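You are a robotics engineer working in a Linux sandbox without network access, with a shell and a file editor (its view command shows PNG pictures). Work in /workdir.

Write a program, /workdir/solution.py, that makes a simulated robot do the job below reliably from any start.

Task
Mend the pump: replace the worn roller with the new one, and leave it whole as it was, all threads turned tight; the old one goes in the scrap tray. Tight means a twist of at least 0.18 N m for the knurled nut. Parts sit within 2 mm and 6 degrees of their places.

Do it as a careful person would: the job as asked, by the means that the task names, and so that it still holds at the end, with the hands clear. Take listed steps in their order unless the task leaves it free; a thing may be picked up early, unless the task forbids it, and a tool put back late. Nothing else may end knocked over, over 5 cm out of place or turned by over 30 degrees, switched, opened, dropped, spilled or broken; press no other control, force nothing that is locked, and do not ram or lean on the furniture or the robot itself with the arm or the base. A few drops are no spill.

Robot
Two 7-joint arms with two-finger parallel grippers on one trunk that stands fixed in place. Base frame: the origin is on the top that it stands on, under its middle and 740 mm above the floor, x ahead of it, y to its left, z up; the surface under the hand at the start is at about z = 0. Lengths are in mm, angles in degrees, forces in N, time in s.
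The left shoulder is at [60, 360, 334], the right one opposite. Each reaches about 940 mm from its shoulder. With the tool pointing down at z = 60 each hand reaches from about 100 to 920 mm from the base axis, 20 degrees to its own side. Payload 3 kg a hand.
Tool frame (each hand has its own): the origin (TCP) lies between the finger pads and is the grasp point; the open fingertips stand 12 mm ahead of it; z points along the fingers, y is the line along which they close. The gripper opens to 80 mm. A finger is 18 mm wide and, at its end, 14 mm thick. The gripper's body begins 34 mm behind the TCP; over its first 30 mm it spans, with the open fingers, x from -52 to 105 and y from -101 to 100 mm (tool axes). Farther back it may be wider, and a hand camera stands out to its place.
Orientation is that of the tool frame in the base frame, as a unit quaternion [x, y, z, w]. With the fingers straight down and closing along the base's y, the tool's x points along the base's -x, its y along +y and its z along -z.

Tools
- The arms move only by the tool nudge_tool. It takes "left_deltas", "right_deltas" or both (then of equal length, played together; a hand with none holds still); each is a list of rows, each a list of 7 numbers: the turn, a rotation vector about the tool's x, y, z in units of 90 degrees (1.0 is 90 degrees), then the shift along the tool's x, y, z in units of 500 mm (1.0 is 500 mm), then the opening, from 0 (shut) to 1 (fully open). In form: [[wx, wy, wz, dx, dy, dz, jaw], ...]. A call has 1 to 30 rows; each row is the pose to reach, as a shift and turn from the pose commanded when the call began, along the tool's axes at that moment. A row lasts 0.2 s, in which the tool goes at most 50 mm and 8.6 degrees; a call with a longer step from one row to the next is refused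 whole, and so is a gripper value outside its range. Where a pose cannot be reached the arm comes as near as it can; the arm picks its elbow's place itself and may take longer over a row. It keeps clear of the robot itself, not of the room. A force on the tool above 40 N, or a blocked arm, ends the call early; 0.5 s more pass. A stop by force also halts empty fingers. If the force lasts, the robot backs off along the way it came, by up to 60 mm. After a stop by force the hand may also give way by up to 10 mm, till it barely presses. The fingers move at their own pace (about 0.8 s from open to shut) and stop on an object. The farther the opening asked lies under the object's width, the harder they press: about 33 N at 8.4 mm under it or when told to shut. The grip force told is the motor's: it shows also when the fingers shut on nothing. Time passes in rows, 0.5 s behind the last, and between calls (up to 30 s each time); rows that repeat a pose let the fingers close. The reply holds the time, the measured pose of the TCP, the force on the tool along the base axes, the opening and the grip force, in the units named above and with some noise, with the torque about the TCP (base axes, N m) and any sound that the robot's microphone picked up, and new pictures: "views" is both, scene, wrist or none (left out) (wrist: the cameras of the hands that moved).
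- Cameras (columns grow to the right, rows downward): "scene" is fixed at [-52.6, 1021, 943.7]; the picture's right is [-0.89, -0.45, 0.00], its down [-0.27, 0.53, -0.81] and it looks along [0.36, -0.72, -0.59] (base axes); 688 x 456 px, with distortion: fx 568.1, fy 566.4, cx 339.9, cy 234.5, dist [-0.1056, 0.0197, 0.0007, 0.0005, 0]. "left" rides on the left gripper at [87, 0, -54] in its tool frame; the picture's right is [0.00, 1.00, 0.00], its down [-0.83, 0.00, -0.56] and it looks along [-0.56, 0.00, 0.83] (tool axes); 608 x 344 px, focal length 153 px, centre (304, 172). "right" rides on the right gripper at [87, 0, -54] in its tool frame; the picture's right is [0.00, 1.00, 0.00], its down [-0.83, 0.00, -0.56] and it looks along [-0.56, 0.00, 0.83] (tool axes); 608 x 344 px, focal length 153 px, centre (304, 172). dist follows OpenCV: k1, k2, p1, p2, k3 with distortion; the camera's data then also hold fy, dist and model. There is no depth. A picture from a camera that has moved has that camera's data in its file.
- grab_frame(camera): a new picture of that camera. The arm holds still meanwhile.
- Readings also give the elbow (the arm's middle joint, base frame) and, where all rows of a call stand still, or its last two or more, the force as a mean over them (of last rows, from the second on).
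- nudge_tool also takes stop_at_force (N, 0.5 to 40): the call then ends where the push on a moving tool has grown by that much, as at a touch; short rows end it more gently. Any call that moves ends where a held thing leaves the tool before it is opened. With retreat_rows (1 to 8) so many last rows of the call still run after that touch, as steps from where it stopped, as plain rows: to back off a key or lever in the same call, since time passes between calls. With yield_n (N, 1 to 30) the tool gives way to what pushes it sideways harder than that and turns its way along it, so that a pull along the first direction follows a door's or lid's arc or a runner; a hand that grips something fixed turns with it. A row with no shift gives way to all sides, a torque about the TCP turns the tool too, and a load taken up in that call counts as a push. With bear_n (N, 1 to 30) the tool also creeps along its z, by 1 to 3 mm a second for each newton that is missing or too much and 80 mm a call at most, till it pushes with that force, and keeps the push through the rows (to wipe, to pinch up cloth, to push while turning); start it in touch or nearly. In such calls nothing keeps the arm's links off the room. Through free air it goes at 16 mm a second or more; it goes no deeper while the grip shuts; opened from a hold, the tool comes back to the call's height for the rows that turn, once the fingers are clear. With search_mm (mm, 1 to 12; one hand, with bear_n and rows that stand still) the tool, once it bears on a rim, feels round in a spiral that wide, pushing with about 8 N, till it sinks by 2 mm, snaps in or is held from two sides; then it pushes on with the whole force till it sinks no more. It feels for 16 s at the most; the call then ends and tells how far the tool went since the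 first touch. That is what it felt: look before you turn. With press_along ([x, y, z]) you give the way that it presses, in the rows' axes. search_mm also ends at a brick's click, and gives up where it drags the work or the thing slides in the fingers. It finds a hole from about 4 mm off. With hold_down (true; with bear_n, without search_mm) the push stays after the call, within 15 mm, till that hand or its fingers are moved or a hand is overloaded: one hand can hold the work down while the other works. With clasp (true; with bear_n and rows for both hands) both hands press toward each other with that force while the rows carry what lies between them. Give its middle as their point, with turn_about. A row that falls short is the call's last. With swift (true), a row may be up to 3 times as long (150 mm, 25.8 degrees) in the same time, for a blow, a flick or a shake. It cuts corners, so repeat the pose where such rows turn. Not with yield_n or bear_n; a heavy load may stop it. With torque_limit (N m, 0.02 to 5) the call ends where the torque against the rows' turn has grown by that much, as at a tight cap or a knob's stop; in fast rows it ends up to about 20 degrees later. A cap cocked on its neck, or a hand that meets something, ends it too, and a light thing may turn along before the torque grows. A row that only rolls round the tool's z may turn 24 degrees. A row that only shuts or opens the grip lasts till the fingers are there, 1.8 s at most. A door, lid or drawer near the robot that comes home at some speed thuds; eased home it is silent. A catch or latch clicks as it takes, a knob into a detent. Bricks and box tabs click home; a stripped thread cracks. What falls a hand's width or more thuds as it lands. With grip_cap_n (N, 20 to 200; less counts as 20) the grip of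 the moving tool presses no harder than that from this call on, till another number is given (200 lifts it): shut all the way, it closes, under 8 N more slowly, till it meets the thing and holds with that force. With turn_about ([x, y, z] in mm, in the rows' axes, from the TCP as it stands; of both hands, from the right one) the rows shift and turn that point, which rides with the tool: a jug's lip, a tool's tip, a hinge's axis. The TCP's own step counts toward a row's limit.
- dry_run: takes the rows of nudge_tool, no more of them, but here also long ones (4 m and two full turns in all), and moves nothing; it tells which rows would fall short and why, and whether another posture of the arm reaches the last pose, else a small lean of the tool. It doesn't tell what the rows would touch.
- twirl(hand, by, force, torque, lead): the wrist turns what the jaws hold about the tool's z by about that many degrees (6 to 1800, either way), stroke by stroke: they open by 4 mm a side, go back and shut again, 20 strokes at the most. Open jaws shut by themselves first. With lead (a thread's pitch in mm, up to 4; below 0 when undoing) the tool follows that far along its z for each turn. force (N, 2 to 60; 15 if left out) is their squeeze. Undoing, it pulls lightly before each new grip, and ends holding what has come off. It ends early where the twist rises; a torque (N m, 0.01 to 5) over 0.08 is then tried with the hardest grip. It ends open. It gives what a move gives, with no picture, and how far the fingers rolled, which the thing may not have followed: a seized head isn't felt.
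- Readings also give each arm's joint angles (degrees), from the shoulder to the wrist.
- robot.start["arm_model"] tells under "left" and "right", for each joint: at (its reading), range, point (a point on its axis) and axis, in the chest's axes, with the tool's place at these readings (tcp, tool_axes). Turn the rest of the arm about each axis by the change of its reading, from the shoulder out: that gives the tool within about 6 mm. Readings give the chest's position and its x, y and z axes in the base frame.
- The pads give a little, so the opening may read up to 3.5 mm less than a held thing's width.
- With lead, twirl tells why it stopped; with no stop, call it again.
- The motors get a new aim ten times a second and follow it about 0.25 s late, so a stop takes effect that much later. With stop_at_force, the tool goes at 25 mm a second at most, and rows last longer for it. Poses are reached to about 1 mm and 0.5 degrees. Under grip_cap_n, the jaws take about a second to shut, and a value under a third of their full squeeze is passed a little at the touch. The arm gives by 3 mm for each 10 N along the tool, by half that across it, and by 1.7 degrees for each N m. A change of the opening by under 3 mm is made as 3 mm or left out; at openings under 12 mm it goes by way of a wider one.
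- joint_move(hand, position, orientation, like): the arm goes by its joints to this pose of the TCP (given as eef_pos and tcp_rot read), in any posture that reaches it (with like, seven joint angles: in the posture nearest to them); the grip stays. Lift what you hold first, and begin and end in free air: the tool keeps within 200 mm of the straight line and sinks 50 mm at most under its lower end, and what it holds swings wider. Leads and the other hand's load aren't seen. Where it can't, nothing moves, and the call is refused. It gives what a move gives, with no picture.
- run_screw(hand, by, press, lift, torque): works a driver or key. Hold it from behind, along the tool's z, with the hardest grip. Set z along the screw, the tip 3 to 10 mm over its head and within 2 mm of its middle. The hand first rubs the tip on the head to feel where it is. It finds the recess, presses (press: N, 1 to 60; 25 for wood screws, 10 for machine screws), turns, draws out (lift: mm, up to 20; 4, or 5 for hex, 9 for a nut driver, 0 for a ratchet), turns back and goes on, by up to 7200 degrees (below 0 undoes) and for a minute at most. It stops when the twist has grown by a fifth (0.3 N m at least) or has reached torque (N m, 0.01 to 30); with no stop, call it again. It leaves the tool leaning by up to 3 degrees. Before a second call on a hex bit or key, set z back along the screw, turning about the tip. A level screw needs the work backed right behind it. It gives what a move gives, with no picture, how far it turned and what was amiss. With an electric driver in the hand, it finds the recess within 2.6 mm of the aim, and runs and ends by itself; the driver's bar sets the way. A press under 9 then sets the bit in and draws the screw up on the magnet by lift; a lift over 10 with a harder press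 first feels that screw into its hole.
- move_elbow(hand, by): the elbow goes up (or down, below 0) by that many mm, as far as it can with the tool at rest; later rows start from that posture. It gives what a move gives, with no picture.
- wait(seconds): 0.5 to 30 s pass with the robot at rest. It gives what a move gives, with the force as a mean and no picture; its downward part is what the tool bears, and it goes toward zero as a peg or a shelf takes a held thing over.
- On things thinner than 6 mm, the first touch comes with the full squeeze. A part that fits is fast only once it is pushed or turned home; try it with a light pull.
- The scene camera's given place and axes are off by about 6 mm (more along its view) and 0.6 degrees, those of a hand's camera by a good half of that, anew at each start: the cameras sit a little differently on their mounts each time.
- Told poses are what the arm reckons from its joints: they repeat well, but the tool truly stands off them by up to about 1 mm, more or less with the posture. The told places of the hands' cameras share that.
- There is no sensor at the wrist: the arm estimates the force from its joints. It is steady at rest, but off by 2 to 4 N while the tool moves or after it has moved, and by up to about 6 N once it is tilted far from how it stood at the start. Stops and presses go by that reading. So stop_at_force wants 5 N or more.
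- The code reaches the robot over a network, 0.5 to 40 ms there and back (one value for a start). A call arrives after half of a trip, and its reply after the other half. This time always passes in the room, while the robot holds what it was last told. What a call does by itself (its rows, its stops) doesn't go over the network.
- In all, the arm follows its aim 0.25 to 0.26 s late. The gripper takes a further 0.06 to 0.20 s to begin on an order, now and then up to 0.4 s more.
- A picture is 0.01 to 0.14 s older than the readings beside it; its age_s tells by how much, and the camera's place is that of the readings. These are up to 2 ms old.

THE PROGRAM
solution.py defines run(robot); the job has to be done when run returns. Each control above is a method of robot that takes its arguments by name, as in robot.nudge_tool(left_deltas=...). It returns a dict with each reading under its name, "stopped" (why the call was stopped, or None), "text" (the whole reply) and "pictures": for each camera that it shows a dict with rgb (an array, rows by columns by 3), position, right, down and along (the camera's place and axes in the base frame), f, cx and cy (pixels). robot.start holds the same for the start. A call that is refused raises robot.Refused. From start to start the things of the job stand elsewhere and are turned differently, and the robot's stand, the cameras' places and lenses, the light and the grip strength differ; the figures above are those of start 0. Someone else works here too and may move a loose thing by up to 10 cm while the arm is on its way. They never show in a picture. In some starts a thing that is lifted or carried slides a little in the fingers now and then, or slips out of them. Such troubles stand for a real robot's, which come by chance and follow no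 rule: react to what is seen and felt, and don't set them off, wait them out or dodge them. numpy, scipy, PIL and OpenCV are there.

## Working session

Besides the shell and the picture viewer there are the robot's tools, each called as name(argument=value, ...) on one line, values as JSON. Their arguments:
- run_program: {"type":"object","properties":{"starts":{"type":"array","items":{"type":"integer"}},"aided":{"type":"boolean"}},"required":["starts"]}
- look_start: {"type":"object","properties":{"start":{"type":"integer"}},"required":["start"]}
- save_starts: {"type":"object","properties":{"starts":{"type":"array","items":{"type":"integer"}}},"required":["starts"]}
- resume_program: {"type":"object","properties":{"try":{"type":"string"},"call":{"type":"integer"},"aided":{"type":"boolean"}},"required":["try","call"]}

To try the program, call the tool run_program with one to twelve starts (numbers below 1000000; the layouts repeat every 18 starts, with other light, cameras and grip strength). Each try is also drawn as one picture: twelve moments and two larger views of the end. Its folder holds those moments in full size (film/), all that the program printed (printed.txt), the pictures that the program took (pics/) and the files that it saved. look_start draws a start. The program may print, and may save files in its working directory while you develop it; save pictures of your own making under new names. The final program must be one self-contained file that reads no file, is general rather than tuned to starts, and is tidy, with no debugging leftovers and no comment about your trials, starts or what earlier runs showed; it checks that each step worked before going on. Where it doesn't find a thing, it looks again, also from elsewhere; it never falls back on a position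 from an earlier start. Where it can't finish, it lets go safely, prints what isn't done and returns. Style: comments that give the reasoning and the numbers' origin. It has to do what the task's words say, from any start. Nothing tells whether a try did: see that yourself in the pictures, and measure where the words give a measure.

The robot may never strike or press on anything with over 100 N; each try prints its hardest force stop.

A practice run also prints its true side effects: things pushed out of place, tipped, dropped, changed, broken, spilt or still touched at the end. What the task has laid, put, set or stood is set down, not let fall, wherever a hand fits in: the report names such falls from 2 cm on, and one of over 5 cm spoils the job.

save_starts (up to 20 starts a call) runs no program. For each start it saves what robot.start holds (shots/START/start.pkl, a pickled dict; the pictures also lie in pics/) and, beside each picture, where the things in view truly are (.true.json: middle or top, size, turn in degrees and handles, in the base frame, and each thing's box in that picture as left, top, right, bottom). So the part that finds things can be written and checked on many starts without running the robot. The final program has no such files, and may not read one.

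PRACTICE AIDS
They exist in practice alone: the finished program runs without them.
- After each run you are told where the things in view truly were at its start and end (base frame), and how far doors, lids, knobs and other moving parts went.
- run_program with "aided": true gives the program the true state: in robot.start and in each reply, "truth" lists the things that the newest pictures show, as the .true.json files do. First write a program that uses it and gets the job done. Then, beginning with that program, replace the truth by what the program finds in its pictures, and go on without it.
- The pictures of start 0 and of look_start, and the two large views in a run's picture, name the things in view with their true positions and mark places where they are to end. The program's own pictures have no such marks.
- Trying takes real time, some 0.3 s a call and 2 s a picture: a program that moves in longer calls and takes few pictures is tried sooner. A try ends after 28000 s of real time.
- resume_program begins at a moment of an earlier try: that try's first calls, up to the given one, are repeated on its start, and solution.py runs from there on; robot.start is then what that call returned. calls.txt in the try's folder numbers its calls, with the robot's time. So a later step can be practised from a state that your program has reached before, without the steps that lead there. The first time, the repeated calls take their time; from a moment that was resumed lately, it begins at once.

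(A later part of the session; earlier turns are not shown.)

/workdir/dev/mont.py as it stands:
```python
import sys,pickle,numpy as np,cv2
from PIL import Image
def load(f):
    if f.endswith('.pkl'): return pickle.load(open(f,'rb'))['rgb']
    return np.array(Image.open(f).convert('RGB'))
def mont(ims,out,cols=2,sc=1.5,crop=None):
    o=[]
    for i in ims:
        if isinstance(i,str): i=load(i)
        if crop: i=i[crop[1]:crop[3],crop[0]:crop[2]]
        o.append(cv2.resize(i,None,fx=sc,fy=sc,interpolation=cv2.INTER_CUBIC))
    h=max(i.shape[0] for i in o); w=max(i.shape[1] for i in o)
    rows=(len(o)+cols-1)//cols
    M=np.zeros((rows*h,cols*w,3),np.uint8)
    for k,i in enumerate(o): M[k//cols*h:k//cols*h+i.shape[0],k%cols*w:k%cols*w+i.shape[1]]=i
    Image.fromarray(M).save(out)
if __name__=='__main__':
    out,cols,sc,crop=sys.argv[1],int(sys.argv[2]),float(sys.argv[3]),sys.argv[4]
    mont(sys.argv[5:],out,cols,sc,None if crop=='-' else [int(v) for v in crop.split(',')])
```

```bash
cd /workdir && cat src/60_arm.py src/40_models.py
```

```text
# ---------------------------------------------------------------------- arms

class Trouble(Exception):
    """A step could not be done."""


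class Lost(Trouble):
    """A part has slipped out of the fingers, or is not where they shut."""


class Refused(Trouble):
    """The robot would not take an order."""


# From the robot's arm model: the links' lengths, the angles by which their offsets bend them,
# and the wrist's place behind the TCP and beside the tool's axis, and its size.
SHOULDER_Z, UPPER_ARM, FOREARM, UPPER_BEND, FORE_BEND = 334.0, 326.6, 392.8, 14.63, 12.13
WRIST_BACK, WRIST_ASIDE, WRIST_RADIUS = 207.0, 88.0, 78.0
# With the tool pointing down the elbow meets its stops at 300 and 807 mm from the shoulder. The last
# joint turns 164 degrees either way from its middle at -45. Plans leave some of both unused.
NEAR, FAR = 315.0, 785.0
ROLL_MIDDLE, ROLL_RANGE = -45.0, 135.0
SQUEEZE = 50.0      # N; the parts are all metal or solid plastic


def wrist(tool):
    return tool((0, 0, -WRIST_BACK))


class Arm:
    """One arm: its latest readings, and moves to poses of the base frame."""

    def __init__(self, robot, side):
        self.robot, self.side = robot, side
        self.sign = 1 if side == "left" else -1
        self.shoulder = np.array([60.0, 360.0 * self.sign, 0.0])
        self.mount = Mount()
        self.load = None
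        self.read(robot.start)
        self.opening = min(self.gap, 80.0)

    def read(self, reply):
        side = self.side
        self.pose = Pose(reply[f"{side}_eef_pos"], Rotation.from_quat(reply[f"{side}_tcp_rot"]).as_matrix())
        self.gap = reply[f"{side}_finger_gap"]
        self.joints = reply[f"{side}_joint angles"]

    def call(self, tool, **arguments):
        try:
            reply = getattr(self.robot, tool)(**arguments)
        except self.robot.Refused as refusal:
            raise Refused(f"the robot refused {tool}: {refusal}") from refusal
        self.read(reply)
        if self.load is not None and ("left the tool" in (reply["stopped"] or "") or not self.load.explains(self.gap)):
            raise Lost(f"the {self.load.name} slipped out of the fingers")
        return reply

    def look(self):
        picture = self.robot.grab_frame(camera=self.side)["pictures"][self.side]
        return View(picture, self.mount, self.pose, self.gap)

    # ------------------------------------------------------------- reach

    def polar(self, point):
        return heading(point - self.shoulder), flat_distance(point, self.shoulder)

    def margin(self, *points):
        """How far inside the arm's reach the worst of the points lies."""
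        return min(min(radius - NEAR, FAR - radius) for _, radius in map(self.polar, points))

    def within_reach(self, tool):
        """The pose moved toward or away from the shoulder as far as needed, and kept off the other one."""
        azimuth, radius = self.polar(wrist(tool))
        farthest = WRIST_ASIDE + np.sqrt((FAR - WRIST_ASIDE) ** 2 - (wrist(tool)[2] - SHOULDER_Z) ** 2)
        out = turn("z", azimuth)[:, 0]
        point = tool.p + (np.clip(radius, NEAR, farthest) - radius) * out
        while flat_distance(point, self.shoulder * (1, -1, 1)) < 250:
            point = point - 10 * out
        return Pose(point, tool.R)

    def roll(self, tool):
        """How far from its middle the last joint would stand with the tool at this pose."""
        return wrap(self.sign * (hand_yaw(tool) - self.polar(tool.p)[0]) - ROLL_MIDDLE)

    def easy_yaw(self, point):
        return self.polar(point)[0] + self.sign * ROLL_MIDDLE

    def strain(self, tool):
        """A cost for planning: a few points for a roll of the wrist, many beyond the arm's range."""
        roll = abs(self.roll(tool))
        # The sixth joint ends at -33, and pointing the tool back at the shoulder takes from it.
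        inward = -np.degrees(np.arcsin(tool.R[:, 2] @ turn("z", self.polar(tool.p)[0])[:, 0]))
        beyond = max(-self.margin(wrist(tool)), 0) + max(inward - self.posture(tool)[5] - 25, 0)
        return roll / 20 + 100 * (roll > ROLL_RANGE) + 3 * beyond

    def room(self, tool, opening, obstacles, load=None):
        """The least distance between hand or wrist, come down to this pose, and the obstacles.

        The hand is a few boxes (x0, x1, y0, y1, front) that reach back without end: fingertips,
        knuckles, body, cable, camera, flange. Heights are known best, so room ahead counts threefold.
        """
        half = opening / 2
        boxes = [(-10, 10, -half - 15, half + 15, 12), (-11, 11, -half - 28, half + 28, -10),
                 (-30, 30, -102, 102, -34), (-52, 0, -40, 40, -45), (0, 106, -20, 20, -38), (-90, 90, -90, 90, -105)]
        if load is not None:
            low, high = np.sort(load.held(load.hull), 0)[[0, -1]]
            boxes.append((low[0], high[0], low[1], high[1], high[2]))
        near = obstacles[np.abs(obstacles[:, :2] - tool.p[:2]).max(1) < 170 + 3 * lean_of(tool)]
        # A leaning hand passes under the top of what is tall, and would meet its side.
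        if lean_of(tool) > 10:
            near = np.vstack([near[near[:, 2] > drop] - drop * UP for drop in range(0, 270, 30)])
        x, y, z = tool.inverse()(near).T
        gaps = [np.max([x0 - x, x - x1, y0 - y, y - y1, 3 * (z - front)], 0) for x0, x1, y0, y1, front in boxes]
        # The wrist is a ball on the shoulder's side of the tool's axis, and dips when the hand leans that way.
        side = np.cross(tool.R[:, 2], turn("z", self.polar(tool.p)[0])[:, 0])
        ball = wrist(tool) + WRIST_ASIDE * unit(np.cross(tool.R[:, 2], side))
        return np.min([*gaps, 3 * (np.linalg.norm(near - ball, axis=1) - WRIST_RADIUS)], initial=99.0)

    def posture(self, tool):
        """The joint angles for a pose with the elbow straight up, where it is clear of everything."""
        azimuth, radius = self.polar(wrist(tool))
        out, up = radius - WRIST_ASIDE, wrist(tool)[2] - SHOULDER_Z
        span = np.hypot(out, up)

        def corner(a, b, opposite):
            return np.degrees(np.arccos(np.clip((a * a + b * b - opposite ** 2) / (2 * a * b), -1, 1)))

        shoulder = heading((up, out)) - corner(UPPER_ARM, span, FOREARM) - UPPER_BEND
        elbow = 180 + UPPER_BEND + FORE_BEND - corner(UPPER_ARM, FOREARM, span)
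        return [-self.sign * azimuth, shoulder, 0, elbow, 0, 180 - shoulder - elbow, self.roll(tool) + ROLL_MIDDLE]

    # ------------------------------------------------------------- moves

    def path(self, goal, step, start=None):
        """Poses up to the goal: round the shoulder, and turning the way that the last joint allows."""
        start, roll = (start, self.roll(start)) if start else (self.pose, self.joints[6] - ROLL_MIDDLE)
        (azimuth, radius), (last_azimuth, last_radius) = self.polar(start.p), self.polar(goal.p)
        swing, stretch, rise = last_azimuth - azimuth, last_radius - radius, goal.p[2] - start.p[2]
        spin = wrap(hand_yaw(goal) - hand_yaw(start))
        roll += self.sign * (spin - swing)
        spin += self.sign * (wrap(roll) - roll)
        lean = Rotation.from_matrix(start.R.T @ turn("z", -spin) @ goal.R).as_rotvec()
        length = np.linalg.norm([np.radians(swing) * max(radius, last_radius), stretch, rise])
        count = int(max(length / step, (abs(spin) + np.degrees(np.linalg.norm(lean))) / 8)) + 1
        return [Pose(self.shoulder + turn("z", azimuth + t * swing) @ (radius + t * stretch, 0, start.p[2] + t * rise),
                     turn("z", t * spin) @ start.R @ Rotation.from_rotvec(t * lean).as_matrix())
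                for t in np.arange(1, count + 1) / count]

    def route(self, goal):
        """The stops of a move, and the poses that it passes.

        A long arc would swing out toward the leaflet, so it gets a stop half way along the straight line.
        """
        way = self.path(goal, 30)
        if abs(self.polar(goal.p)[0] - self.polar(self.pose.p)[0]) < 35:
            return [goal], way[:-1]
        half = self.within_reach(Pose((self.pose.p + goal.p) / 2, way[len(way) // 2].R))
        return [half, goal], self.path(half, 30) + self.path(goal, 30, half)[:-1]

    def nudge(self, steps, **options):
        """One call of nudge_tool, from rows of a turn in degrees and a shift in mm."""
        rows = [[*np.divide(spin, 90), *np.divide(shift, 500), self.opening / 80] for spin, shift in steps]
        return self.call("nudge_tool", views="none", **{f"{self.side}_deltas": np.array(rows).tolist()}, **options)

    def play(self, poses, **options):
        """Runs through the poses, from the measured one on. Tells whether a force stopped it."""
        base = self.pose
        for first in range(0, len(poses), 30):
            steps = [base.inverse() @ pose for pose in poses[first:first + 30]]
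            reply = self.nudge([(Rotation.from_matrix(s.R).as_rotvec(degrees=True), s.p) for s in steps], **options)
            if reply["stopped"]:
                return True
            if "out of reach" in reply["text"]:
                break
            base = base @ steps[-1]
        return False

    def is_at(self, goal, mm, degrees):
        return np.linalg.norm(self.pose.p - goal.p) < mm and angle_between(self.pose, goal) < degrees

    def move(self, goal, step=45.0):
        """A short move through free air."""
        for _ in range(3):
            if self.play(self.path(goal, step) + [goal]):
                raise Trouble(f"the {self.side} hand met something on its way")
            if self.is_at(goal, 6, 3):
                return
            self.call("move_elbow", hand=self.side, by=300)
        raise Trouble(f"the {self.side} arm does not reach {np.round(goal.p)}")

    def swing(self, goal):
        """A long move. It goes by the joints, since long turns by rows swing the elbow aside."""
        try:
            reply = self.call("joint_move", hand=self.side, position=goal.p.tolist(),
                              orientation=Rotation.from_matrix(goal.R).as_quat().tolist(),
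                              like=[float(angle) for angle in self.posture(goal)])
        except Refused:
            return self.move(goal)
        if reply["stopped"]:
            raise Trouble(f"the {self.side} arm met something on its way")

    def circle(self, azimuth):
        """Goes round the shoulder to an azimuth: over the leaflet, and well under the shelf on the wall."""
        start = self.polar(self.pose.p)[0]
        for angle in np.linspace(start, azimuth, int(abs(azimuth - start) / 60) + 2)[1:]:
            point = self.shoulder + turn("z", angle) @ (460, 0, 380)
            self.swing(hand_pose(point, self.easy_yaw(point)))

    def park(self, work):
        """Turns the shoulder's narrow back to the work, which leaves the other arm the most room."""
        self.circle(self.sign * np.clip(self.sign * heading(self.shoulder - work) % 360, 90, 155))

    def settle(self, goal, mm=0.8):
        """Takes out the last millimetre by which the arm misses a pose."""
        for _ in range(3):
            if self.is_at(goal, mm, mm):
                return
            self.play([goal, goal])

    def feel(self, goal, step=5.0, force=8.0):
        """A slow move that ends at a touch. Tells whether there was one."""
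        return self.play(self.path(goal, step), stop_at_force=force)

    def twist(self, degrees, pitch, **options):
        """Turns a hand with this pitch about the upright through its TCP. Tells why that stopped, if it did."""
        axis = hand_pose((0, 0, 0), 0, pitch).R[2]
        count = int(abs(degrees) / (8 if pitch else 18)) + 1
        return self.nudge([(axis * degrees * (i + 1) / count, np.zeros(3)) for i in range(count)], **options)["stopped"]

    def set_fingers(self, opening):
        self.load, self.opening = None, opening
        self.play([self.pose] * 2, grip_cap_n=SQUEEZE)


# -------------------------------------------------------- the pump and parts

# Sizes are the pump's own, measured on pictures of it. The pump's frame has its origin on
# the table under the rotor, x along the bridge, and the label and worn roller towards -y.
# A part's frame has its origin at the foot of its axis.
PINS = [24 * turn("z", angle)[:2, 0] for angle in (-90, 30, 150)]
STUD_X, STUD_TOP, PIN_TOP, DECK = 66.0, 129.0, 106.0, 64.5
TRAY_FLOOR = 4.0


def nut_shape(x=0.0, y=0.0, z=0.0):
    return [cylinder(x, y, 12.55, z + 6.2, z + 18, DARK), cylinder(x, y, 8, z, z + 6.2, DARK),
            Mark(x, y, 3.1, z + 18, DARK)]


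def bridge_shape(x=0.0, y=0.0, z=0.0):
    return [box(x - 77.9, x + 77.9, y - 14.9, y + 14.9, z, z + 8, 12.6, ANY, spacing=3),
            cylinder(x, y, 13.43, z + 8, z + 24, YELLOW), Mark(x, y, 8.32, z + 24, ANY),
            *(Mark(x + s * STUD_X, y, 3.4, z + 8, ANY, spacing=1.0) for s in (-1, 1))]


def plate_shape(x=0.0, y=0.0, z=0.0):
    holes = [(x + px, y + py) for px, py in PINS]
    return [Prism(holes, 7.5, z, z + 4.6, RED), cylinder(x, y, 7.75, z + 4.6, z + 24.4, RED),
            *(Mark(*hole, 3.0, z + 4.6, RED, inward=True, spacing=1.0) for hole in holes)]


def roller_shape(x=0.0, y=0.0, z=0.0):
    return [cylinder(x, y, 10.5, z, z + 26, ANY, spacing=1.5, crease=True),
            Mark(x, y, 3.3, z + 26, DARK, spacing=1.0), Mark(x, y, 3.3, z, DARK, side=-1, spacing=1.0)]


def pump_shape():
    """What stays on the pump: housing, rotor, track, hose, posts, studs, pins, two good rollers."""
    solids = [box(-100, 100, -70, 70, 4, DECK, 3, ANY, spacing=5, foot=False),
              cylinder(0, 0, 35.4, DECK, 76.15, ANY, spacing=3, foot=False),
              Mark(0, 0, 49.9, 86.9, BLUE, arc=(3, 177), spacing=3),
              Mark(0, 0, 42.3, 86.9, BLUE, arc=(3, 177), spacing=3, inward=True),
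              cylinder(*PINS[0], 2.83, 76, PIN_TOP, ANY, foot=False)]
    for side, pin in zip((1, -1), PINS[1:]):
        solids += [Hose([(side * 39.6, y, 83.1) for y in np.linspace(-45, 0, 16)], 3.7, YELLOW),
                   cylinder(side * STUD_X, 0, 6.9, DECK, 108.6, ANY, foot=False),
                   cylinder(side * STUD_X, 0, 2.92, 108.6, 127, ANY, foot=False),
                   cylinder(*pin, 10.5, 76, 102, ANY, foot=False, crease=True)]
    return solids


def tray_shape():
    return [box(-60, 60, -45, 45, 26, 30, 9, RED, spacing=4), box(-57, 57, -42, 42, 0, 26, 9, RED, spacing=4)]


# What each thing looks like next to the table, from the (light, green, warm) tints.
def is_table(light, green, warm):
    return (green > -0.016) & (green < 0.05) & (np.abs(warm) < 0.08)


def is_white(light, green, warm):
    return (green < -0.016) & (green > -0.1) & (np.abs(warm) < 0.15)


def is_black(light, green, warm):
    return (light < -0.6) & (green < -0.01) & (np.abs(warm) < 0.25)


def is_red(light, green, warm):
    return (green < -0.25) & (warm > 0.5)


def is_brass(light, green, warm):
    return (green > 0.08) & (warm > 0.58)


def is_brown(light, green, warm):
    return (np.abs(green + 0.05) < 0.15) & (warm > 0.45)


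# ------------------------------------------------------------------- finding

def patches(view, looks, area, z, things=(), alone=False):
    """Where patches of a colour lie on the plane at height z, if they cover about `area` mm².

    With `alone`, only those that have mostly table round them.
    """
    tints, shown = view.tints(), view.open_pixels(things, z)
    mask = cv2.morphologyEx((looks(*tints) & shown).astype(np.uint8), cv2.MORPH_CLOSE, np.ones((3, 3)))
    table = is_table(*tints)
    count, labels, stats, _ = cv2.connectedComponentsWithStats(mask)
    found = []
    for label in np.flatnonzero(stats[1:, cv2.CC_STAT_AREA] >= 10) + 1:
        patch = (labels == label).astype(np.uint8)
        hull = cv2.convexHull(view.on_plane(cv2.findNonZero(patch)[:, 0], z)[:, :2].astype(np.float32))
        # Half hidden it shows less; seen from the side or with its shadow, a few times more.
        if not 0.25 * area < cv2.contourArea(hull) < 5 * area:
            continue
        border = (cv2.dilate(patch, np.ones((17, 17))) > cv2.dilate(patch, np.ones((5, 5)))) & shown
        if not alone or (table & border).sum() > 0.6 * border.sum():
            found.append(np.r_[cv2.minAreaRect(hull)[0], z])
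    return found


def likeness(view, shape, pose, others):
    """A quick score of how much edge lies within three pixels of the shape's outline."""
    rows = outline(view, shape, pose, others)
    if len(rows) < 12:
        return 0.0
    _, _, offsets, steps = edge_profiles(view, rows, pose, 3)
    return float((np.clip(steps / 40, 0, 1) * np.exp(-(offsets / 4) ** 2)).max(1).mean())


def best_fit(view, shape, guesses, spread, others=(), tries=3):
    """Fits the shape from the likeliest of the guessed poses. Returns the best pose and its share."""
    ranked = sorted(guesses, key=lambda pose: -likeness(view, shape, pose, others))
    fits = [fit([view], shape, pose, spread, others, reaches=(7, 5, 3, 2, 2)) for pose in ranked[:tries]]
    return max(fits, key=lambda result: result[1], default=(None, 0.0))


def shown_share(view, shape, pose, others=()):
    """How much of a shape's outline this view shows."""
    eye = pose.inverse()(view.camera().p)
    return len(outline(view, shape, pose, others)) / sum(len(r) for solid in shape for r in solid.edges(eye))
```

```bash
cd /workdir && cat src/10_geometry.py src/20_shapes.py src/30_vision.py; sed -n 312,330p src/70_job.py
```

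```text
import contextlib
import copy
import itertools

import cv2
import numpy as np
from scipy.spatial import KDTree
from scipy.spatial.transform import Rotation


# ------------------------------------------------------------------ geometry

UP = np.array([0.0, 0.0, 1.0])


def turn(axis, degrees):
    return Rotation.from_euler(axis, degrees, degrees=True).as_matrix()


def wrap(degrees, period=360.0):
    return (degrees + period / 2) % period - period / 2


def unit(v):
    return v / (np.linalg.norm(v, axis=-1, keepdims=True) + 1e-12)


def heading(v):
    return float(np.degrees(np.arctan2(v[1], v[0])))


def flat_distance(a, b):
    return float(np.hypot(a[0] - b[0], a[1] - b[1]))


def grid(x0, x1, y0, y1, step, z=0.0):
    """Points on a level plane, as an array of x by y by 3."""
    x, y = np.meshgrid(np.arange(x0, x1 + 0.1, step), np.arange(y0, y1 + 0.1, step), indexing="ij")
    return np.stack([x, y, np.full(x.shape, float(z))], -1)


class Pose:
    """A rigid placement. `a @ b` chains two, and calling one maps points."""

    def __init__(self, p=(0, 0, 0), R=None):
        self.p = np.array(p, float)
        self.R = np.eye(3) if R is None else np.array(R, float)

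    @staticmethod
    def level(x, y, z=0.0, yaw=0.0):
        return Pose((x, y, z), turn("z", yaw))

    def __call__(self, points):
        return np.asarray(points, float) @ self.R.T + self.p

    def __matmul__(self, other):
        return Pose(self(other.p), self.R @ other.R)

    def inverse(self):
        return Pose(-self.R.T @ self.p, self.R.T)

    def nudged(self, step):
        """Shifted by step[:3] mm and turned by step[3:] degrees about its own origin."""
        spin = cv2.Rodrigues(np.radians(np.asarray(step[3:], float)))[0]
        return Pose(self.p + step[:3], spin @ self.R)

    @property
    def yaw(self):
        return heading(self.R[:, 0])

    @property
    def tilt(self):
        return float(np.degrees(np.arccos(np.clip(self.R[2, 2], -1, 1))))


def hand_pose(point, yaw, pitch=0.0):
    """The tool pointing down. At yaw 0 its camera is on the robot's side; pitch 34 aims that straight down."""
    return Pose(point, turn("z", yaw) @ np.diag([-1.0, 1.0, -1.0]) @ turn("y", pitch))


def hand_yaw(tool):
    return heading(tool.R[:, 1]) - 90


def hand_pitch(tool):
    return heading((-tool.R[2, 2], tool.R[2, 0]))


def lean_of(tool):
    return 180 - tool.tilt


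def is_upright(pose):
    return pose.tilt < 5


def backed(tool, by):
    return tool @ Pose((0, 0, -by))


def raised(pose, by):
    return Pose(pose.p + by * UP, pose.R)


def at_height(pose, z):
    return raised(pose, z - pose.p[2])


def angle_between(a, b):
    return float(np.degrees(Rotation.from_matrix(a.R.T @ b.R).magnitude()))


def is_near(a, b):
    """Whether two sightings of a thing agree, so that what was planned for one still holds."""
    return flat_distance(a.p, b.p) < 8 and angle_between(a, b) < 10


# -------------------------------------------------------------------- shapes

# Colour directions in which the inside of an outline exceeds its outside.
# Differences of channels ignore shading; ANY takes every kind of step.
DARK = (-0.58, -0.58, -0.58)
RED = (1.0, -0.6, -0.4)
YELLOW = (0.8, 0.5, -1.3)
BLUE = (-1.3, -0.1, 0.9)
ANY = (0.0, 0.0, 0.0)


def ring(corners, radius, spacing):
    """Points and outward normals round a convex polygon grown by a radius."""
    corners = np.array(corners, float).reshape(-1, 2)
    if len(corners) == 1:
        count = max(12, int(2 * np.pi * radius / spacing))
        angles = (np.arange(count) + 0.5) * 2 * np.pi / count
        normals = np.c_[np.cos(angles), np.sin(angles)]
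        return corners + radius * normals, normals
    points, normals = [], []
    for i, here in enumerate(corners):
        after = corners[(i + 1) % len(corners)]
        begin = np.radians(heading(here - corners[i - 1]) - 90)
        sweep = np.radians((heading(after - here) - heading(here - corners[i - 1])) % 360)
        count = max(2, int(sweep * radius / spacing))
        for a in begin + sweep * (np.arange(count) + 0.5) / count:
            normals.append([np.cos(a), np.sin(a)])
            points.append(here + radius * np.array(normals[-1]))
        side = np.array([np.cos(begin + sweep), np.sin(begin + sweep)])
        count = max(1, int(np.linalg.norm(after - here) / spacing))
        for t in (np.arange(count) + 0.5) / count:
            normals.append(side)
            points.append(here + t * (after - here) + radius * side)
    return np.array(points), np.array(normals)


def lifted(xy, z):
    return np.c_[xy, np.full(len(xy), float(z))]


def samples(points, along, out, colour):
    """Edge samples, a row each: place, tangent, outward direction, colour step."""
    points = np.asarray(points, float).reshape(-1, 3)
    return np.hstack([points] + [np.broadcast_to(v, points.shape) for v in (along, out, colour)])


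class Prism:
    """A convex solid: a rounded polygon drawn out along z. Without a colour it only hides."""

    def __init__(self, corners, radius, z0, z1, colour=None, spacing=2.0, foot=True, crease=False):
        self.xy, self.normals = ring(corners, radius, spacing)
        self.z0, self.z1, self.colour = z0, z1, colour
        self.spacing, self.foot, self.crease = spacing, foot, crease
        _, keep = np.unique(np.round(np.arctan2(*self.normals.T[::-1]) / 0.2), return_index=True)
        sides = np.c_[self.normals[keep], np.zeros(len(keep)), (self.xy * self.normals).sum(1)[keep]]
        self.planes = np.vstack([sides, [0, 0, 1, z1], [0, 0, -1, -z0]])

    def edges(self, eye):
        """The outline seen from eye: where a face turned to it meets one turned away."""
        if self.colour is None:
            return []
        facing = ((eye[:2] - self.xy) * self.normals).sum(1)
        front = facing > 0
        out = lifted(self.normals, 0)
        along = np.cross(UP, out)
        rows = []
        for z, sign in ((self.z1, 1), (self.z0, -1))[:2 if self.foot else 1]:
            seen = sign * (eye[2] - z) > 0
            rim = front != seen
            rows.append(samples(lifted(self.xy[rim], z), along[rim], out[rim] + sign * UP, self.colour))
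            if seen and self.crease:
                rows.append(samples(lifted(self.xy[front], z), along[front], out[front], ANY))
        count = max(1, int((self.z1 - self.z0) / self.spacing))
        heights = self.z0 + (self.z1 - self.z0) * (np.arange(count) + 0.5) / count
        for i in np.flatnonzero(front != np.roll(front, 1)):
            t = facing[i] / (facing[i] - facing[i - 1])
            xy = self.xy[i] + t * (self.xy[i - 1] - self.xy[i])
            rows.append(samples(np.c_[np.tile(xy, (count, 1)), heights], UP, out[i], self.colour))
        return rows

    def rim(self):
        return lifted(self.xy, self.z1)

    def hides(self, points, eye, grow):
        """Whether the solid, grown by some mm, lies between each point and the eye."""
        room = self.planes[:, 3] + grow - points @ self.planes[:, :3].T
        rate = (eye - points) @ self.planes[:, :3].T
        t = room / np.where(np.abs(rate) < 1e-9, 1e-9, rate)
        enter = np.where(rate < 0, t, 0).max(1)
        leave = np.where(rate >= 0, t, 1).min(1)
        return np.maximum(enter, 0.004) < leave


def cylinder(x, y, radius, z0, z1, colour=None, **options):
    return Prism([(x, y)], radius, z0, z1, colour, **options)


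def box(x0, x1, y0, y1, z0, z1, radius=0.5, colour=None, **options):
    x0, x1, y0, y1 = x0 + radius, x1 - radius, y0 + radius, y1 - radius
    return Prism([(x0, y0), (x1, y0), (x1, y1), (x0, y1)], radius, z0, z1, colour, **options)


class Mark:
    """A circle, or an arc of one, on a face that looks up (side 1) or down (side -1)."""

    planes = None

    def __init__(self, x, y, radius, z, colour, side=1, arc=(0, 360), spacing=1.5, inward=False):
        xy, normals = ring([(x, y)], radius, spacing)
        keep = (np.degrees(np.arctan2(normals[:, 1], normals[:, 0])) - arc[0]) % 360 <= arc[1] - arc[0]
        out = lifted(normals[keep], 0)
        self.rows = samples(lifted(xy[keep], z), np.cross(UP, out), -out if inward else out, colour)
        self.z, self.side = z, side

    def edges(self, eye):
        return [self.rows] if self.side * (eye[2] - self.z) > 5 else []

    def rim(self):
        return self.rows[:, :3]


class Hose:
    """A round hose along a line of points: its two flanks as the eye sees them."""

    planes = None

    def __init__(self, line, radius, colour):
        line = np.array(line, float)
        self.points, self.along = (line[1:] + line[:-1]) / 2, unit(np.diff(line, axis=0))
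        self.radius, self.colour = radius, colour

    def edges(self, eye):
        out = unit(np.cross(self.along, eye - self.points))
        return [samples(self.points + s * self.radius * out, self.along, s * out, self.colour) for s in (1, -1)]

    def rim(self):
        return self.points + self.radius * UP


# ------------------------------------------------------------------ pictures

class Mount:
    """How a hand camera truly sits (a small shift and turn of its told pose) and tints."""

    def __init__(self):
        self.error = np.zeros(6)
        self.known = False
        self.table_colour = None


def gripper_solids(gap):
    """The fingers and the gripper's body in the tool frame, as they block the camera's view."""
    solids = [box(-18, 18, -102, 102, -90, -36)]
    for side in (-1, 1):
        for x, near, far, z0, z1 in ((9, 0, 15, -10, 12), (10, 5, 21, -22, -8), (11, 6, 28, -36, -20)):
            y0, y1 = sorted((side * (gap / 2 + near), side * (gap / 2 + far)))
            solids.append(box(-x, x, y0, y1, z0, z1))
    return solids


class View:
    """One hand-camera picture, with the poses of the camera and the tool."""

    def __init__(self, picture, mount, tool, gap):
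        self.rgb = cv2.GaussianBlur(np.asarray(picture["rgb"], np.float32), (0, 0), 0.5)
        axes = np.array([picture["right"], picture["down"], picture["along"]], float).T
        self.told = Pose(picture["position"], Rotation.from_matrix(axes).as_matrix())
        self.f, self.centre = picture["f"], np.array([picture["cx"], picture["cy"]], float) - 0.5
        self.mount, self.tool, self.gripper = mount, tool, gripper_solids(gap)

    def camera(self, error=None):
        return self.told @ Pose().nudged(self.mount.error if error is None else error)

    def from_tool(self):
        """The same view with the tool frame as its world, for what the fingers hold."""
        view = copy.copy(self)
        view.told, view.tool = self.tool.inverse() @ self.told, Pose()
        return view

    def project(self, points, camera=None):
        camera = camera or self.camera()
        local = (np.asarray(points, float) - camera.p) @ camera.R
        return self.centre + self.f * local[..., :2] / np.maximum(local[..., 2:], 1.0)

    def on_plane(self, pixels, z):
        """Where the rays through these pixels meet the level plane at height z."""
        camera = self.camera()
        slopes = (np.asarray(pixels, float) - self.centre) / self.f
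        rays = np.concatenate([slopes, np.ones(slopes.shape[:-1] + (1,))], -1) @ camera.R.T
        return camera.p + rays * (z - camera.p[2]) / np.minimum(rays[..., 2:], -1e-3)

    def sees(self, points, things=(), margin=4):
        """Which points are in the picture and not behind the gripper or the (shape, pose) things."""
        points = np.asarray(points, float).reshape(-1, 3)
        camera, pixels = self.camera(), self.project(points)
        height, width = self.rgb.shape[:2]
        clear = ((points - camera.p) @ camera.R[:, 2] > 20) & (pixels >= margin).all(1)
        clear &= (pixels[:, 0] < width - margin) & (pixels[:, 1] < height - margin)
        slack = 0.8 if self.mount.known else 4.0
        for shape, pose, grow in [(self.gripper, self.tool, slack)] + [(s, p, -0.3) for s, p in things]:
            back = pose.inverse()
            local, eye = back(points), back(camera.p)
            for solid in shape:
                if solid.planes is not None and clear.any():
                    clear[clear] = ~solid.hides(local[clear], eye, grow)
        return clear

    def colours(self, pixels):
        """The colours at these pixel places, interpolated."""
        pixels = np.asarray(pixels, np.float32)
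        flat = pixels.reshape(-1, 2)
        padded = np.resize(flat, (len(flat) // 512 + 1, 512, 2))
        found = cv2.remap(self.rgb, padded, None, cv2.INTER_CUBIC, borderMode=cv2.BORDER_REPLICATE)
        return found.reshape(-1, 3)[:len(flat)].reshape(pixels.shape[:-1] + (3,))

    def tints(self):
        """Per pixel how much lighter, greener and warmer than the table it is, as logarithms.

        Ratios to the table's own colour are free of the camera's cast, and the last
        two also of shadows. The table fills most of the work area in a camera's first view.
        """
        if self.mount.table_colour is None:
            spots = grid(100, 450, -350, 450, 10).reshape(-1, 3)
            colours = np.log(self.colours(self.project(spots[self.sees(spots)])).clip(0) + 4)
            self.mount.table_colour = np.median(colours - colours[:, 1:2], 0) + np.median(colours[:, 1])
        r, g, b = np.moveaxis(np.log(cv2.GaussianBlur(self.rgb, (0, 0), 1.0) + 4) - self.mount.table_colour, 2, 0)
        return (r + g + b) / 3, g - (r + b) / 2, r - b

    def open_pixels(self, things, z):
        """A mask of the pixels that show the plane at height z past the gripper and the things."""
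        height, width = self.rgb.shape[:2]
        pixels = np.stack(np.meshgrid(np.arange(1, width, 3), np.arange(1, height, 3)), -1)
        points = self.on_plane(pixels, z)
        clear = self.sees(points, things).reshape(points.shape[:2]) & (np.abs(points[..., :2]) < 900).all(2)
        return cv2.resize(clear.astype(np.uint8), (width, height), interpolation=cv2.INTER_NEAREST) > 0


# -------------------------------------------------------------- edge fitting

def outline(view, shape, pose, others=()):
    """The edge samples of a shape that this view shows, in the shape's frame."""
    eye = pose.inverse()(view.camera().p)
    rows = np.vstack([np.zeros((0, 12))] + [r for solid in shape for r in solid.edges(eye)])
    return rows[view.sees(pose(rows[:, :3]), [(shape, pose), *others])]


def edge_profiles(view, rows, pose, reach):
    """The colour step across each sample, at half-pixel offsets up to `reach` either way."""
    pixels = view.project(pose(rows[:, :3]))
    along = unit(view.project(pose(rows[:, :3] + 0.1 * rows[:, 3:6])) - pixels)
    normals = along[:, ::-1] * (1, -1)
    outward = view.project(pose(rows[:, :3] + 0.1 * rows[:, 6:9])) - pixels
    normals *= np.where((normals * outward).sum(1) < 0, -1, 1)[:, None]
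    offsets = np.arange(-2 * reach - 2, 2 * reach + 3) / 2
    places = pixels[:, None] + offsets[None, :, None] * normals[:, None]
    colour = sum(view.colours(places + k * along[:, None]) for k in (-0.8, 0, 0.8)) / 3
    steps = colour[:, :-4] - colour[:, 4:]
    grey = steps.mean(2, keepdims=True)
    size = np.sqrt(3 * grey[..., 0] ** 2 + 4 * ((steps - grey) ** 2).sum(2))
    signed = np.einsum("nkc,nc->nk", steps, rows[:, 9:])
    return pixels, normals, offsets[2:-2], np.where(rows[:, 9:].any(1)[:, None], signed, size)


def match_edges(view, rows, pose, reach):
    """For each sample the edge found next to it: pixel, normal and weight (0 for none)."""
    pixels, normals, offsets, steps = edge_profiles(view, rows, pose, reach)
    middle = steps[:, 1:-1]
    peaks = (middle >= steps[:, :-2]) & (middle > steps[:, 2:]) & (middle > 0)
    # A near edge beats a stronger one at the end of the search.
    liking = np.sqrt(np.abs(middle)) * np.exp(-(offsets[1:-1] / reach) ** 2) * peaks
    index, k = np.arange(len(rows)), liking.argmax(1) + 1
    before, top, after = (steps[index, k + d] for d in (-1, 0, 1))
    shift = offsets[k] + 0.25 * (before - after) / np.minimum(before - 2 * top + after, -1e-6)
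    # Steps under 6 grey levels are grain; from 30 on an edge counts fully.
    weight = np.clip((top - 6) / 24, 0, 1) * (liking.max(1) > 0)
    return pixels + np.clip(shift, -reach, reach)[:, None] * normals, normals, weight


LEVEL = (30, 30, 0, 0, 0, 20)        # a thing that stands level: x, y and yaw are open
ROUND = (30, 30, 0, 0, 0, 0)         # the same where its yaw does not show
MOUNT = (4, 4, 4, 0.4, 0.4, 0.4)     # a hand camera's mounting error, as the task gives it


def fit(views, shape, pose, spread=LEVEL, others=(), reaches=(5, 3, 2, 2), mount=None):
    """Moves a shape until its outline lies on the edges in the views.

    `spread` tells how far each of x, y, z and the three turns may be off (0 holds it).
    With `mount`, that camera's error is fitted too. Returns the pose and the share
    of the outline that was found within a pixel.
    """
    spread = np.array(spread, float)
    free, start, step = spread > 0, pose, np.zeros(6)
    for reach in reaches:
        matches = []
        for view in views:
            rows = outline(view, shape, pose, others)
            if len(rows):
                matches.append((view, rows[:, :3], *match_edges(view, rows, pose, reach)))
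        if sum((m[4] > 0).sum() for m in matches) < 8:
            return pose, 0.0

        def misses(x):
            step[free] = x[:free.sum()]
            moved, error = start.nudged(step), x[free.sum():] if mount else None
            return np.concatenate([((view.project(moved(points), view.camera(error)) - found) * normals).sum(1)
                                   for view, points, found, normals, _ in matches])

        # Gauss-Newton with Cauchy weights; neighbouring samples share their errors,
        # so each counts as good to about a pixel against the spreads.
        weights = np.concatenate([m[4] for m in matches])
        prior = 1 / np.r_[spread[free], MOUNT if mount else ()] ** 2
        x = np.r_[step[free], mount.error if mount else ()]
        miss = misses(x)
        slopes = np.array([(misses(x + 0.01 * e) - miss) / 0.01 for e in np.eye(len(x))]).reshape(-1, len(miss)).T
        change = np.zeros(len(x))
        for scale in np.geomspace(reach, 0.2 * reach, 6):
            w = weights / (1 + ((miss + slopes @ change) / scale) ** 2)
            change = -np.linalg.solve(slopes.T @ (slopes * w[:, None]) + np.diag(prior),
                                      slopes.T @ (w * miss) + prior * x)
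        miss = misses(x + change)
        pose = start.nudged(step)
        if mount:
            mount.error = (x + change)[free.sum():]
    return pose, float(np.mean((np.abs(miss) < 1.0) & (weights > 0.1)))
        """Finds how the part sits in the fingers: it may sink between the pads, swing, or twist about its axis.

        One view tells its distance only to a few mm, so its grip point is kept close to the tool's x = 0.
        """
        if part.fallen:
            return      # it is only set down again, and looked at then
        down, view = -view.tool.R[2], view.from_tool()
        shape, last = part.shape(0, 0, -part.grip), part.held @ Pose(part.grip * UP)
        spread = (0.7, 0.3, 2, 0.5, 2, 4 if part.period else 0)
        stayed = fit([view], shape, last, spread)
        slid = best_fit(view, shape, [Pose(last.p + sunk * down, turn("y", swing) @ last.R @ turn("z", twist))
                                      for sunk in (0, 3, 6, 9) for swing in (-16, -8, 0, 8, 16)
                                      for twist in ((-8, 0, 8) if part.period else (0,))], spread)
        pose, share = slid if slid[1] > stayed[1] + 0.1 else stayed
        if share >= part.trust:
            part.held = pose @ Pose(-part.grip * UP)

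    def bring(self, part, target, well_held=lambda: True):
        """Gets a part upright into the hand of an arm that reaches the target, by way of the table if need be."""
```

```bash
cd /workdir && cat dev/lg dev/util.py dev/replay.py dev/hooks.py; ls runs | tail -15; ls runs/023_start121 | head
```

```text
#!/bin/bash
# lg run start from to [width] : compact log lines by call number
awk -v a=$3 -v b=$4 '$1>=a && $1<=b' /workdir/runs/$1_start$2/log.txt | grep -v " T " | sed -E 's/ +/ /g; s/\[ /[/g; s/nudge //; s/ \((left|right) hand\)//; s/hand out of reach, approached as far as the arm can: row [0-9]+/SHORT/; s/the force on the tool changed by as much as was asked.*/TOUCH/; s/\(the readings are from.*//' | cut -c1-${5:-170}
import sys,glob,pickle,json,os
sys.path.insert(0,'/workdir/dev')
from mont import mont
for f in sorted(glob.glob('/workdir/src/*.py')): exec(compile(open(f).read(),f,'exec'))
np.set_printoptions(suppress=True,precision=2,linewidth=200)
def loadview(f,mount):
    d=pickle.load(open(f,'rb'))
    v=View(d,mount,Pose(d['p'],d['R']),d['gap']); v.d=d; return v
def draw(view,items,sc=4,pad=12,box=None,others=(),reach=0):
    """items: (shape,pose)"""
    pts=[]
    for sh,po in items:
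        r=outline(view,sh,po,[o for o in list(items)+list(others) if o[0] is not sh or o[1] is not po])
        if len(r): pts.append(view.project(po(r[:,:3])))
    P=np.vstack(pts) if pts else np.array([[0,0],[607,343]])
    if box is None:
        x0,y0=np.maximum(P.min(0)-pad,0).astype(int); x1,y1=np.minimum(P.max(0)+pad,[608,344]).astype(int)
    else: x0,y0,x1,y1=box
    im=cv2.resize(np.ascontiguousarray(view.d['rgb'][y0:y1,x0:x1]),None,fx=sc,fy=sc,interpolation=cv2.INTER_CUBIC)
    for p in (P-[x0,y0]+.5)*sc-.5 if pts else []:
        cv2.circle(im,(int(p[0]*16),int(p[1]*16)),16,(0,255,255),-1,cv2.LINE_AA,4)
    return im
def load_record(path):
    out=[]
    with open(path,'rb') as f:
        while True:
            try: n,k,r=pickle.load(f)
            except (EOFError,pickle.UnpicklingError): return out
            out.append((n,k,r))
def rec(run,start): return load_record(f'/workdir/runs/{run}_start{start}/record.pkl')
def rgb_of(r): return [cv2.imdecode(p['rgb'],-1) for p in r['pictures'].values()][0]
"""offline replay of a recorded try with the present source, up to where it diverges"""
exec(open('/workdir/dev/util.py').read())
class Stop(Exception): pass
class Replay:
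    class Refused(Exception): pass
    def __init__(s,R,upto=None): s.R,s.i,s.start,s.upto=R,0,R[0][2],upto or len(R)-1
    def __getattr__(s,name):
        def call(**kw):
            if s.i>=s.upto or s.R[s.i+1][0]!=name: raise Stop(s.i)
            s.i+=1; r=dict(s.R[s.i][2])
            if 'refused' in r: raise s.Refused(r['refused'])
            r['pictures']={c:{**p,'rgb':cv2.imdecode(p['rgb'],-1)} for c,p in r['pictures'].items()}
            return r
        return call
def replay(run,start,upto=None,fn='mend'):
    robot=Replay(rec(run,start),upto); job=Job(robot)
    try: getattr(job,fn)()
    except (Stop,Trouble) as e: pass
    return job,robot
def truth(R,i,name):
    for j in range(i,-1,-1):
        for t in R[j][2].get('truth') or []:
            if t['name']==name: return t


# ======================= development hooks (not part of the final program)
import pickle as _pickle, time as _time, traceback as _tb, os as _os
np.set_printoptions(suppress=True, precision=1, linewidth=250)
_log = open('log.txt', 'w'); _depth = [0]; _now = [0.0, 0]; _views = {}
def _say(*a): print(f'{_now[1]:3d} {_now[0]:6.1f}', ' ' * _depth[0], *a, file=_log, flush=True)
def _fmt(v):
    if isinstance(v, Pose): return f'[{v.p[0]:.1f} {v.p[1]:.1f} {v.p[2]:.1f} y{v.yaw:.1f} t{v.tilt:.1f}]'
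    if isinstance(v, Thing): return v.name
    if isinstance(v, View): return f'view{getattr(v, "n", "")}'
    if isinstance(v, (float, np.floating)): return f'{v:.2f}'
    if isinstance(v, (tuple, list)): return '(' + ' '.join(_fmt(x) for x in v[:4]) + ')'
    if isinstance(v, Arm): return v.side
    if callable(v): return ''
    return str(v)
def _trace(cls, name, enter=True, extra=None):
    f = getattr(cls, name)
    def g(self, *a, **k):
        if enter: _say(name, *map(_fmt, a))
        _depth[0] += 1
        try: r = f(self, *a, **k)
        except Trouble as e:
            if not hasattr(e, 'said'): _say('!!', type(e).__name__, e); e.said = 1
            raise
        finally: _depth[0] -= 1
        if extra: _say('=', name, extra(self, r, *a))
        elif r is not None and not isinstance(r, View): _say('=', name, _fmt(r))
        return r
    setattr(cls, name, g)
_last = {}
_fit0 = fit
def fit(views, shape, pose, *a, **k):
    r = _fit0(views, shape, pose, *a, **k); _last['fit'] = r; return r
_quiet = ('suits', 'grasps', 'serves', 'steps', 'turn_nut', 'persist', 'rise', 'best_arm', 'lean_for', 'tool_for', 'stroke', 'regrip', 'use', 'over_pump', 'travel', 'observe', 'lookouts', 'place_of', 'turns_at_pump', 'nut_grasp', 'mend', 'note_held', 'measure_hold', 'calibrate', 'choose_arm')
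for _n, _f in list(vars(Job).items()):
    if callable(_f) and not _n.startswith(('_', 'plan_')) and _n not in _quiet: _trace(Job, _n)
_trace(Job, 'calibrate', True, lambda s, r: f'{s.arm.side} {np.round(s.arm.mount.error,2).tolist()} {_fmt(s.scene.pump.pose)} {_last["fit"][1]:.2f}')
_trace(Job, 'measure_hold', False, lambda s, r, p, v: f'{_fmt(v)} {p.name} grip-point {p.held((0,0,p.grip))} axis {p.held.R[:,2]*57.3} yaw {hand_yaw(p.held.inverse()):.1f} {_last["fit"][1]:.2f}')
_trace(Thing, 'follow', False, lambda s, r, v, *a: f'{s.name} {_fmt(v)} {_fmt(_last["fit"])}')
_trace(Thing, 'search', False, lambda s, r, v, *a: f'{s.name} {_fmt(v)} {r} {_fmt(s.pose)} ' + ' '.join(_cands))
_cands = []
_best0 = best_fit
def best_fit(*a, **k):
    r = _best0(*a, **k)
    if r[0] is not None: _cands.append(f'{r[0].p[0]:.0f},{r[0].p[1]:.0f},{r[0].p[2]:.0f}/t{r[0].tilt:.0f}:{r[1]:.2f}')
    return r
_search0 = Thing.search
def _search(self, *a):
    _cands.clear(); return _search0(self, *a)
Thing.search = _search
_look0 = Arm.look
def _look(self):
    v = _look0(self); v.n = _now[1]; _views[v.n] = v; return v
Arm.look = _look
class _Proxy:
    def __init__(s, robot, replay=None, upto=0):
        s.robot, s.Refused, s.rec, s.replay, s.upto = robot, robot.Refused, open('record.pkl', 'wb'), replay, upto
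        s.start = replay[0][2] if replay else robot.start
        s.keep('start', {}, s.start)
    def keep(s, name, kw, r):
        r = dict(r); r['pictures'] = {c: {**p, 'rgb': cv2.imencode('.png', np.asarray(p['rgb']))[1]} for c, p in (r.get('pictures') or {}).items() if name != 'start'}
        _pickle.dump((name, kw, r), s.rec); s.rec.flush()
    def __getattr__(s, name):
        def call(**kw):
            _now[1] += 1
            if _now[1] <= s.upto:
                n0, k0, r = s.replay[_now[1]]
                if n0 != name: raise SystemExit(f'replay diverges at {_now[1]}: {n0} != {name}')
            else:
                try: r = getattr(s.robot, name)(**kw)
                except s.Refused as e: _say('REFUSED', name, kw.get('position'), str(e)[:200]); _pickle.dump((name, kw, {'refused': str(e), 'pictures': {}}), s.rec); raise
            if 'refused' in r: raise s.Refused(r['refused'])
            s.keep(name, kw, r); _now[0] = r.get('time_s', _now[0])
            if r.get('truth') and name == 'grab_frame':
                _say('T', '; '.join(f"{t['name']} {t.get('centre')} {t.get('yaw')} {t.get('tilt','')}" for t in r['truth'] if t['name'] not in ('leaflet',)))
            if name != 'grab_frame':
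                side = kw.get('hand') or ('left' if 'left_deltas' in kw else 'right')
                more = ' | '.join(l for l in r['text'].split('\n') if not l.startswith(('left_', 'right_', 'chest', 'time_s')) and 'joints allow' not in l and 'stops so far' not in l)
                if name == 'move_elbow': more = ''
                opts = {k: v for k, v in kw.items() if k not in ('views', 'hand') and 'deltas' not in k}
                R = Rotation.from_quat(r[side + '_tcp_rot']).as_matrix()
                _say('.', name[:5], side[0], len(kw.get(side + '_deltas', [])), ' '.join(f'{k[:4]}={v}' for k, v in opts.items() if k != 'grip_cap_n' and not isinstance(v, list)), np.array(r[side + '_eef_pos']), f'y{hand_yaw(Pose(R=R)):.1f} t{180-Pose(R=R).tilt:.1f}',
                     'F', np.array(r[side + '_ft_force']), f"Tz {r[side+'_torque'][2]:.2f} g {r[side+'_finger_gap']}/{r[side+'_grasp_force']:.0f}", 'q', np.round(r[side + '_joint angles']).astype(int)[[0, 2, 3, 4, 6] if name == 'joint_move' else [2, 3, 4, 6]], more[:260])
            return r
        return call
def _load(path):
    out = []
    with open(path, 'rb') as f:
        while True:
            try: n, k, r = _pickle.load(f)
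            except (EOFError, _pickle.UnpicklingError): return out
            for p in r['pictures'].values(): p['rgb'] = cv2.imdecode(p['rgb'], -1)
            out.append((n, k, r))
#INJECT
_run0 = run
_RESUME = None
def run(robot):
    t = _time.process_time()
    try: _run0(_Proxy(robot, *((_load(_RESUME[0]), _RESUME[1]) if _RESUME else ())))
    except Exception:
        _say(_tb.format_exc()); print('CRASH', _tb.format_exc()[-300:])
    _say('END cpu', round(_time.process_time() - t))
022_start117
022_start118
022_start119
023_start120
023_start121
023_start122
023_start123
023_start124
023_start125
023_start126
023_start127
023_start128
023_start129
023_start130
023_start131
calls.txt
film
film.png
log.txt
pics
printed.txt
record.pkl
solution.py
```

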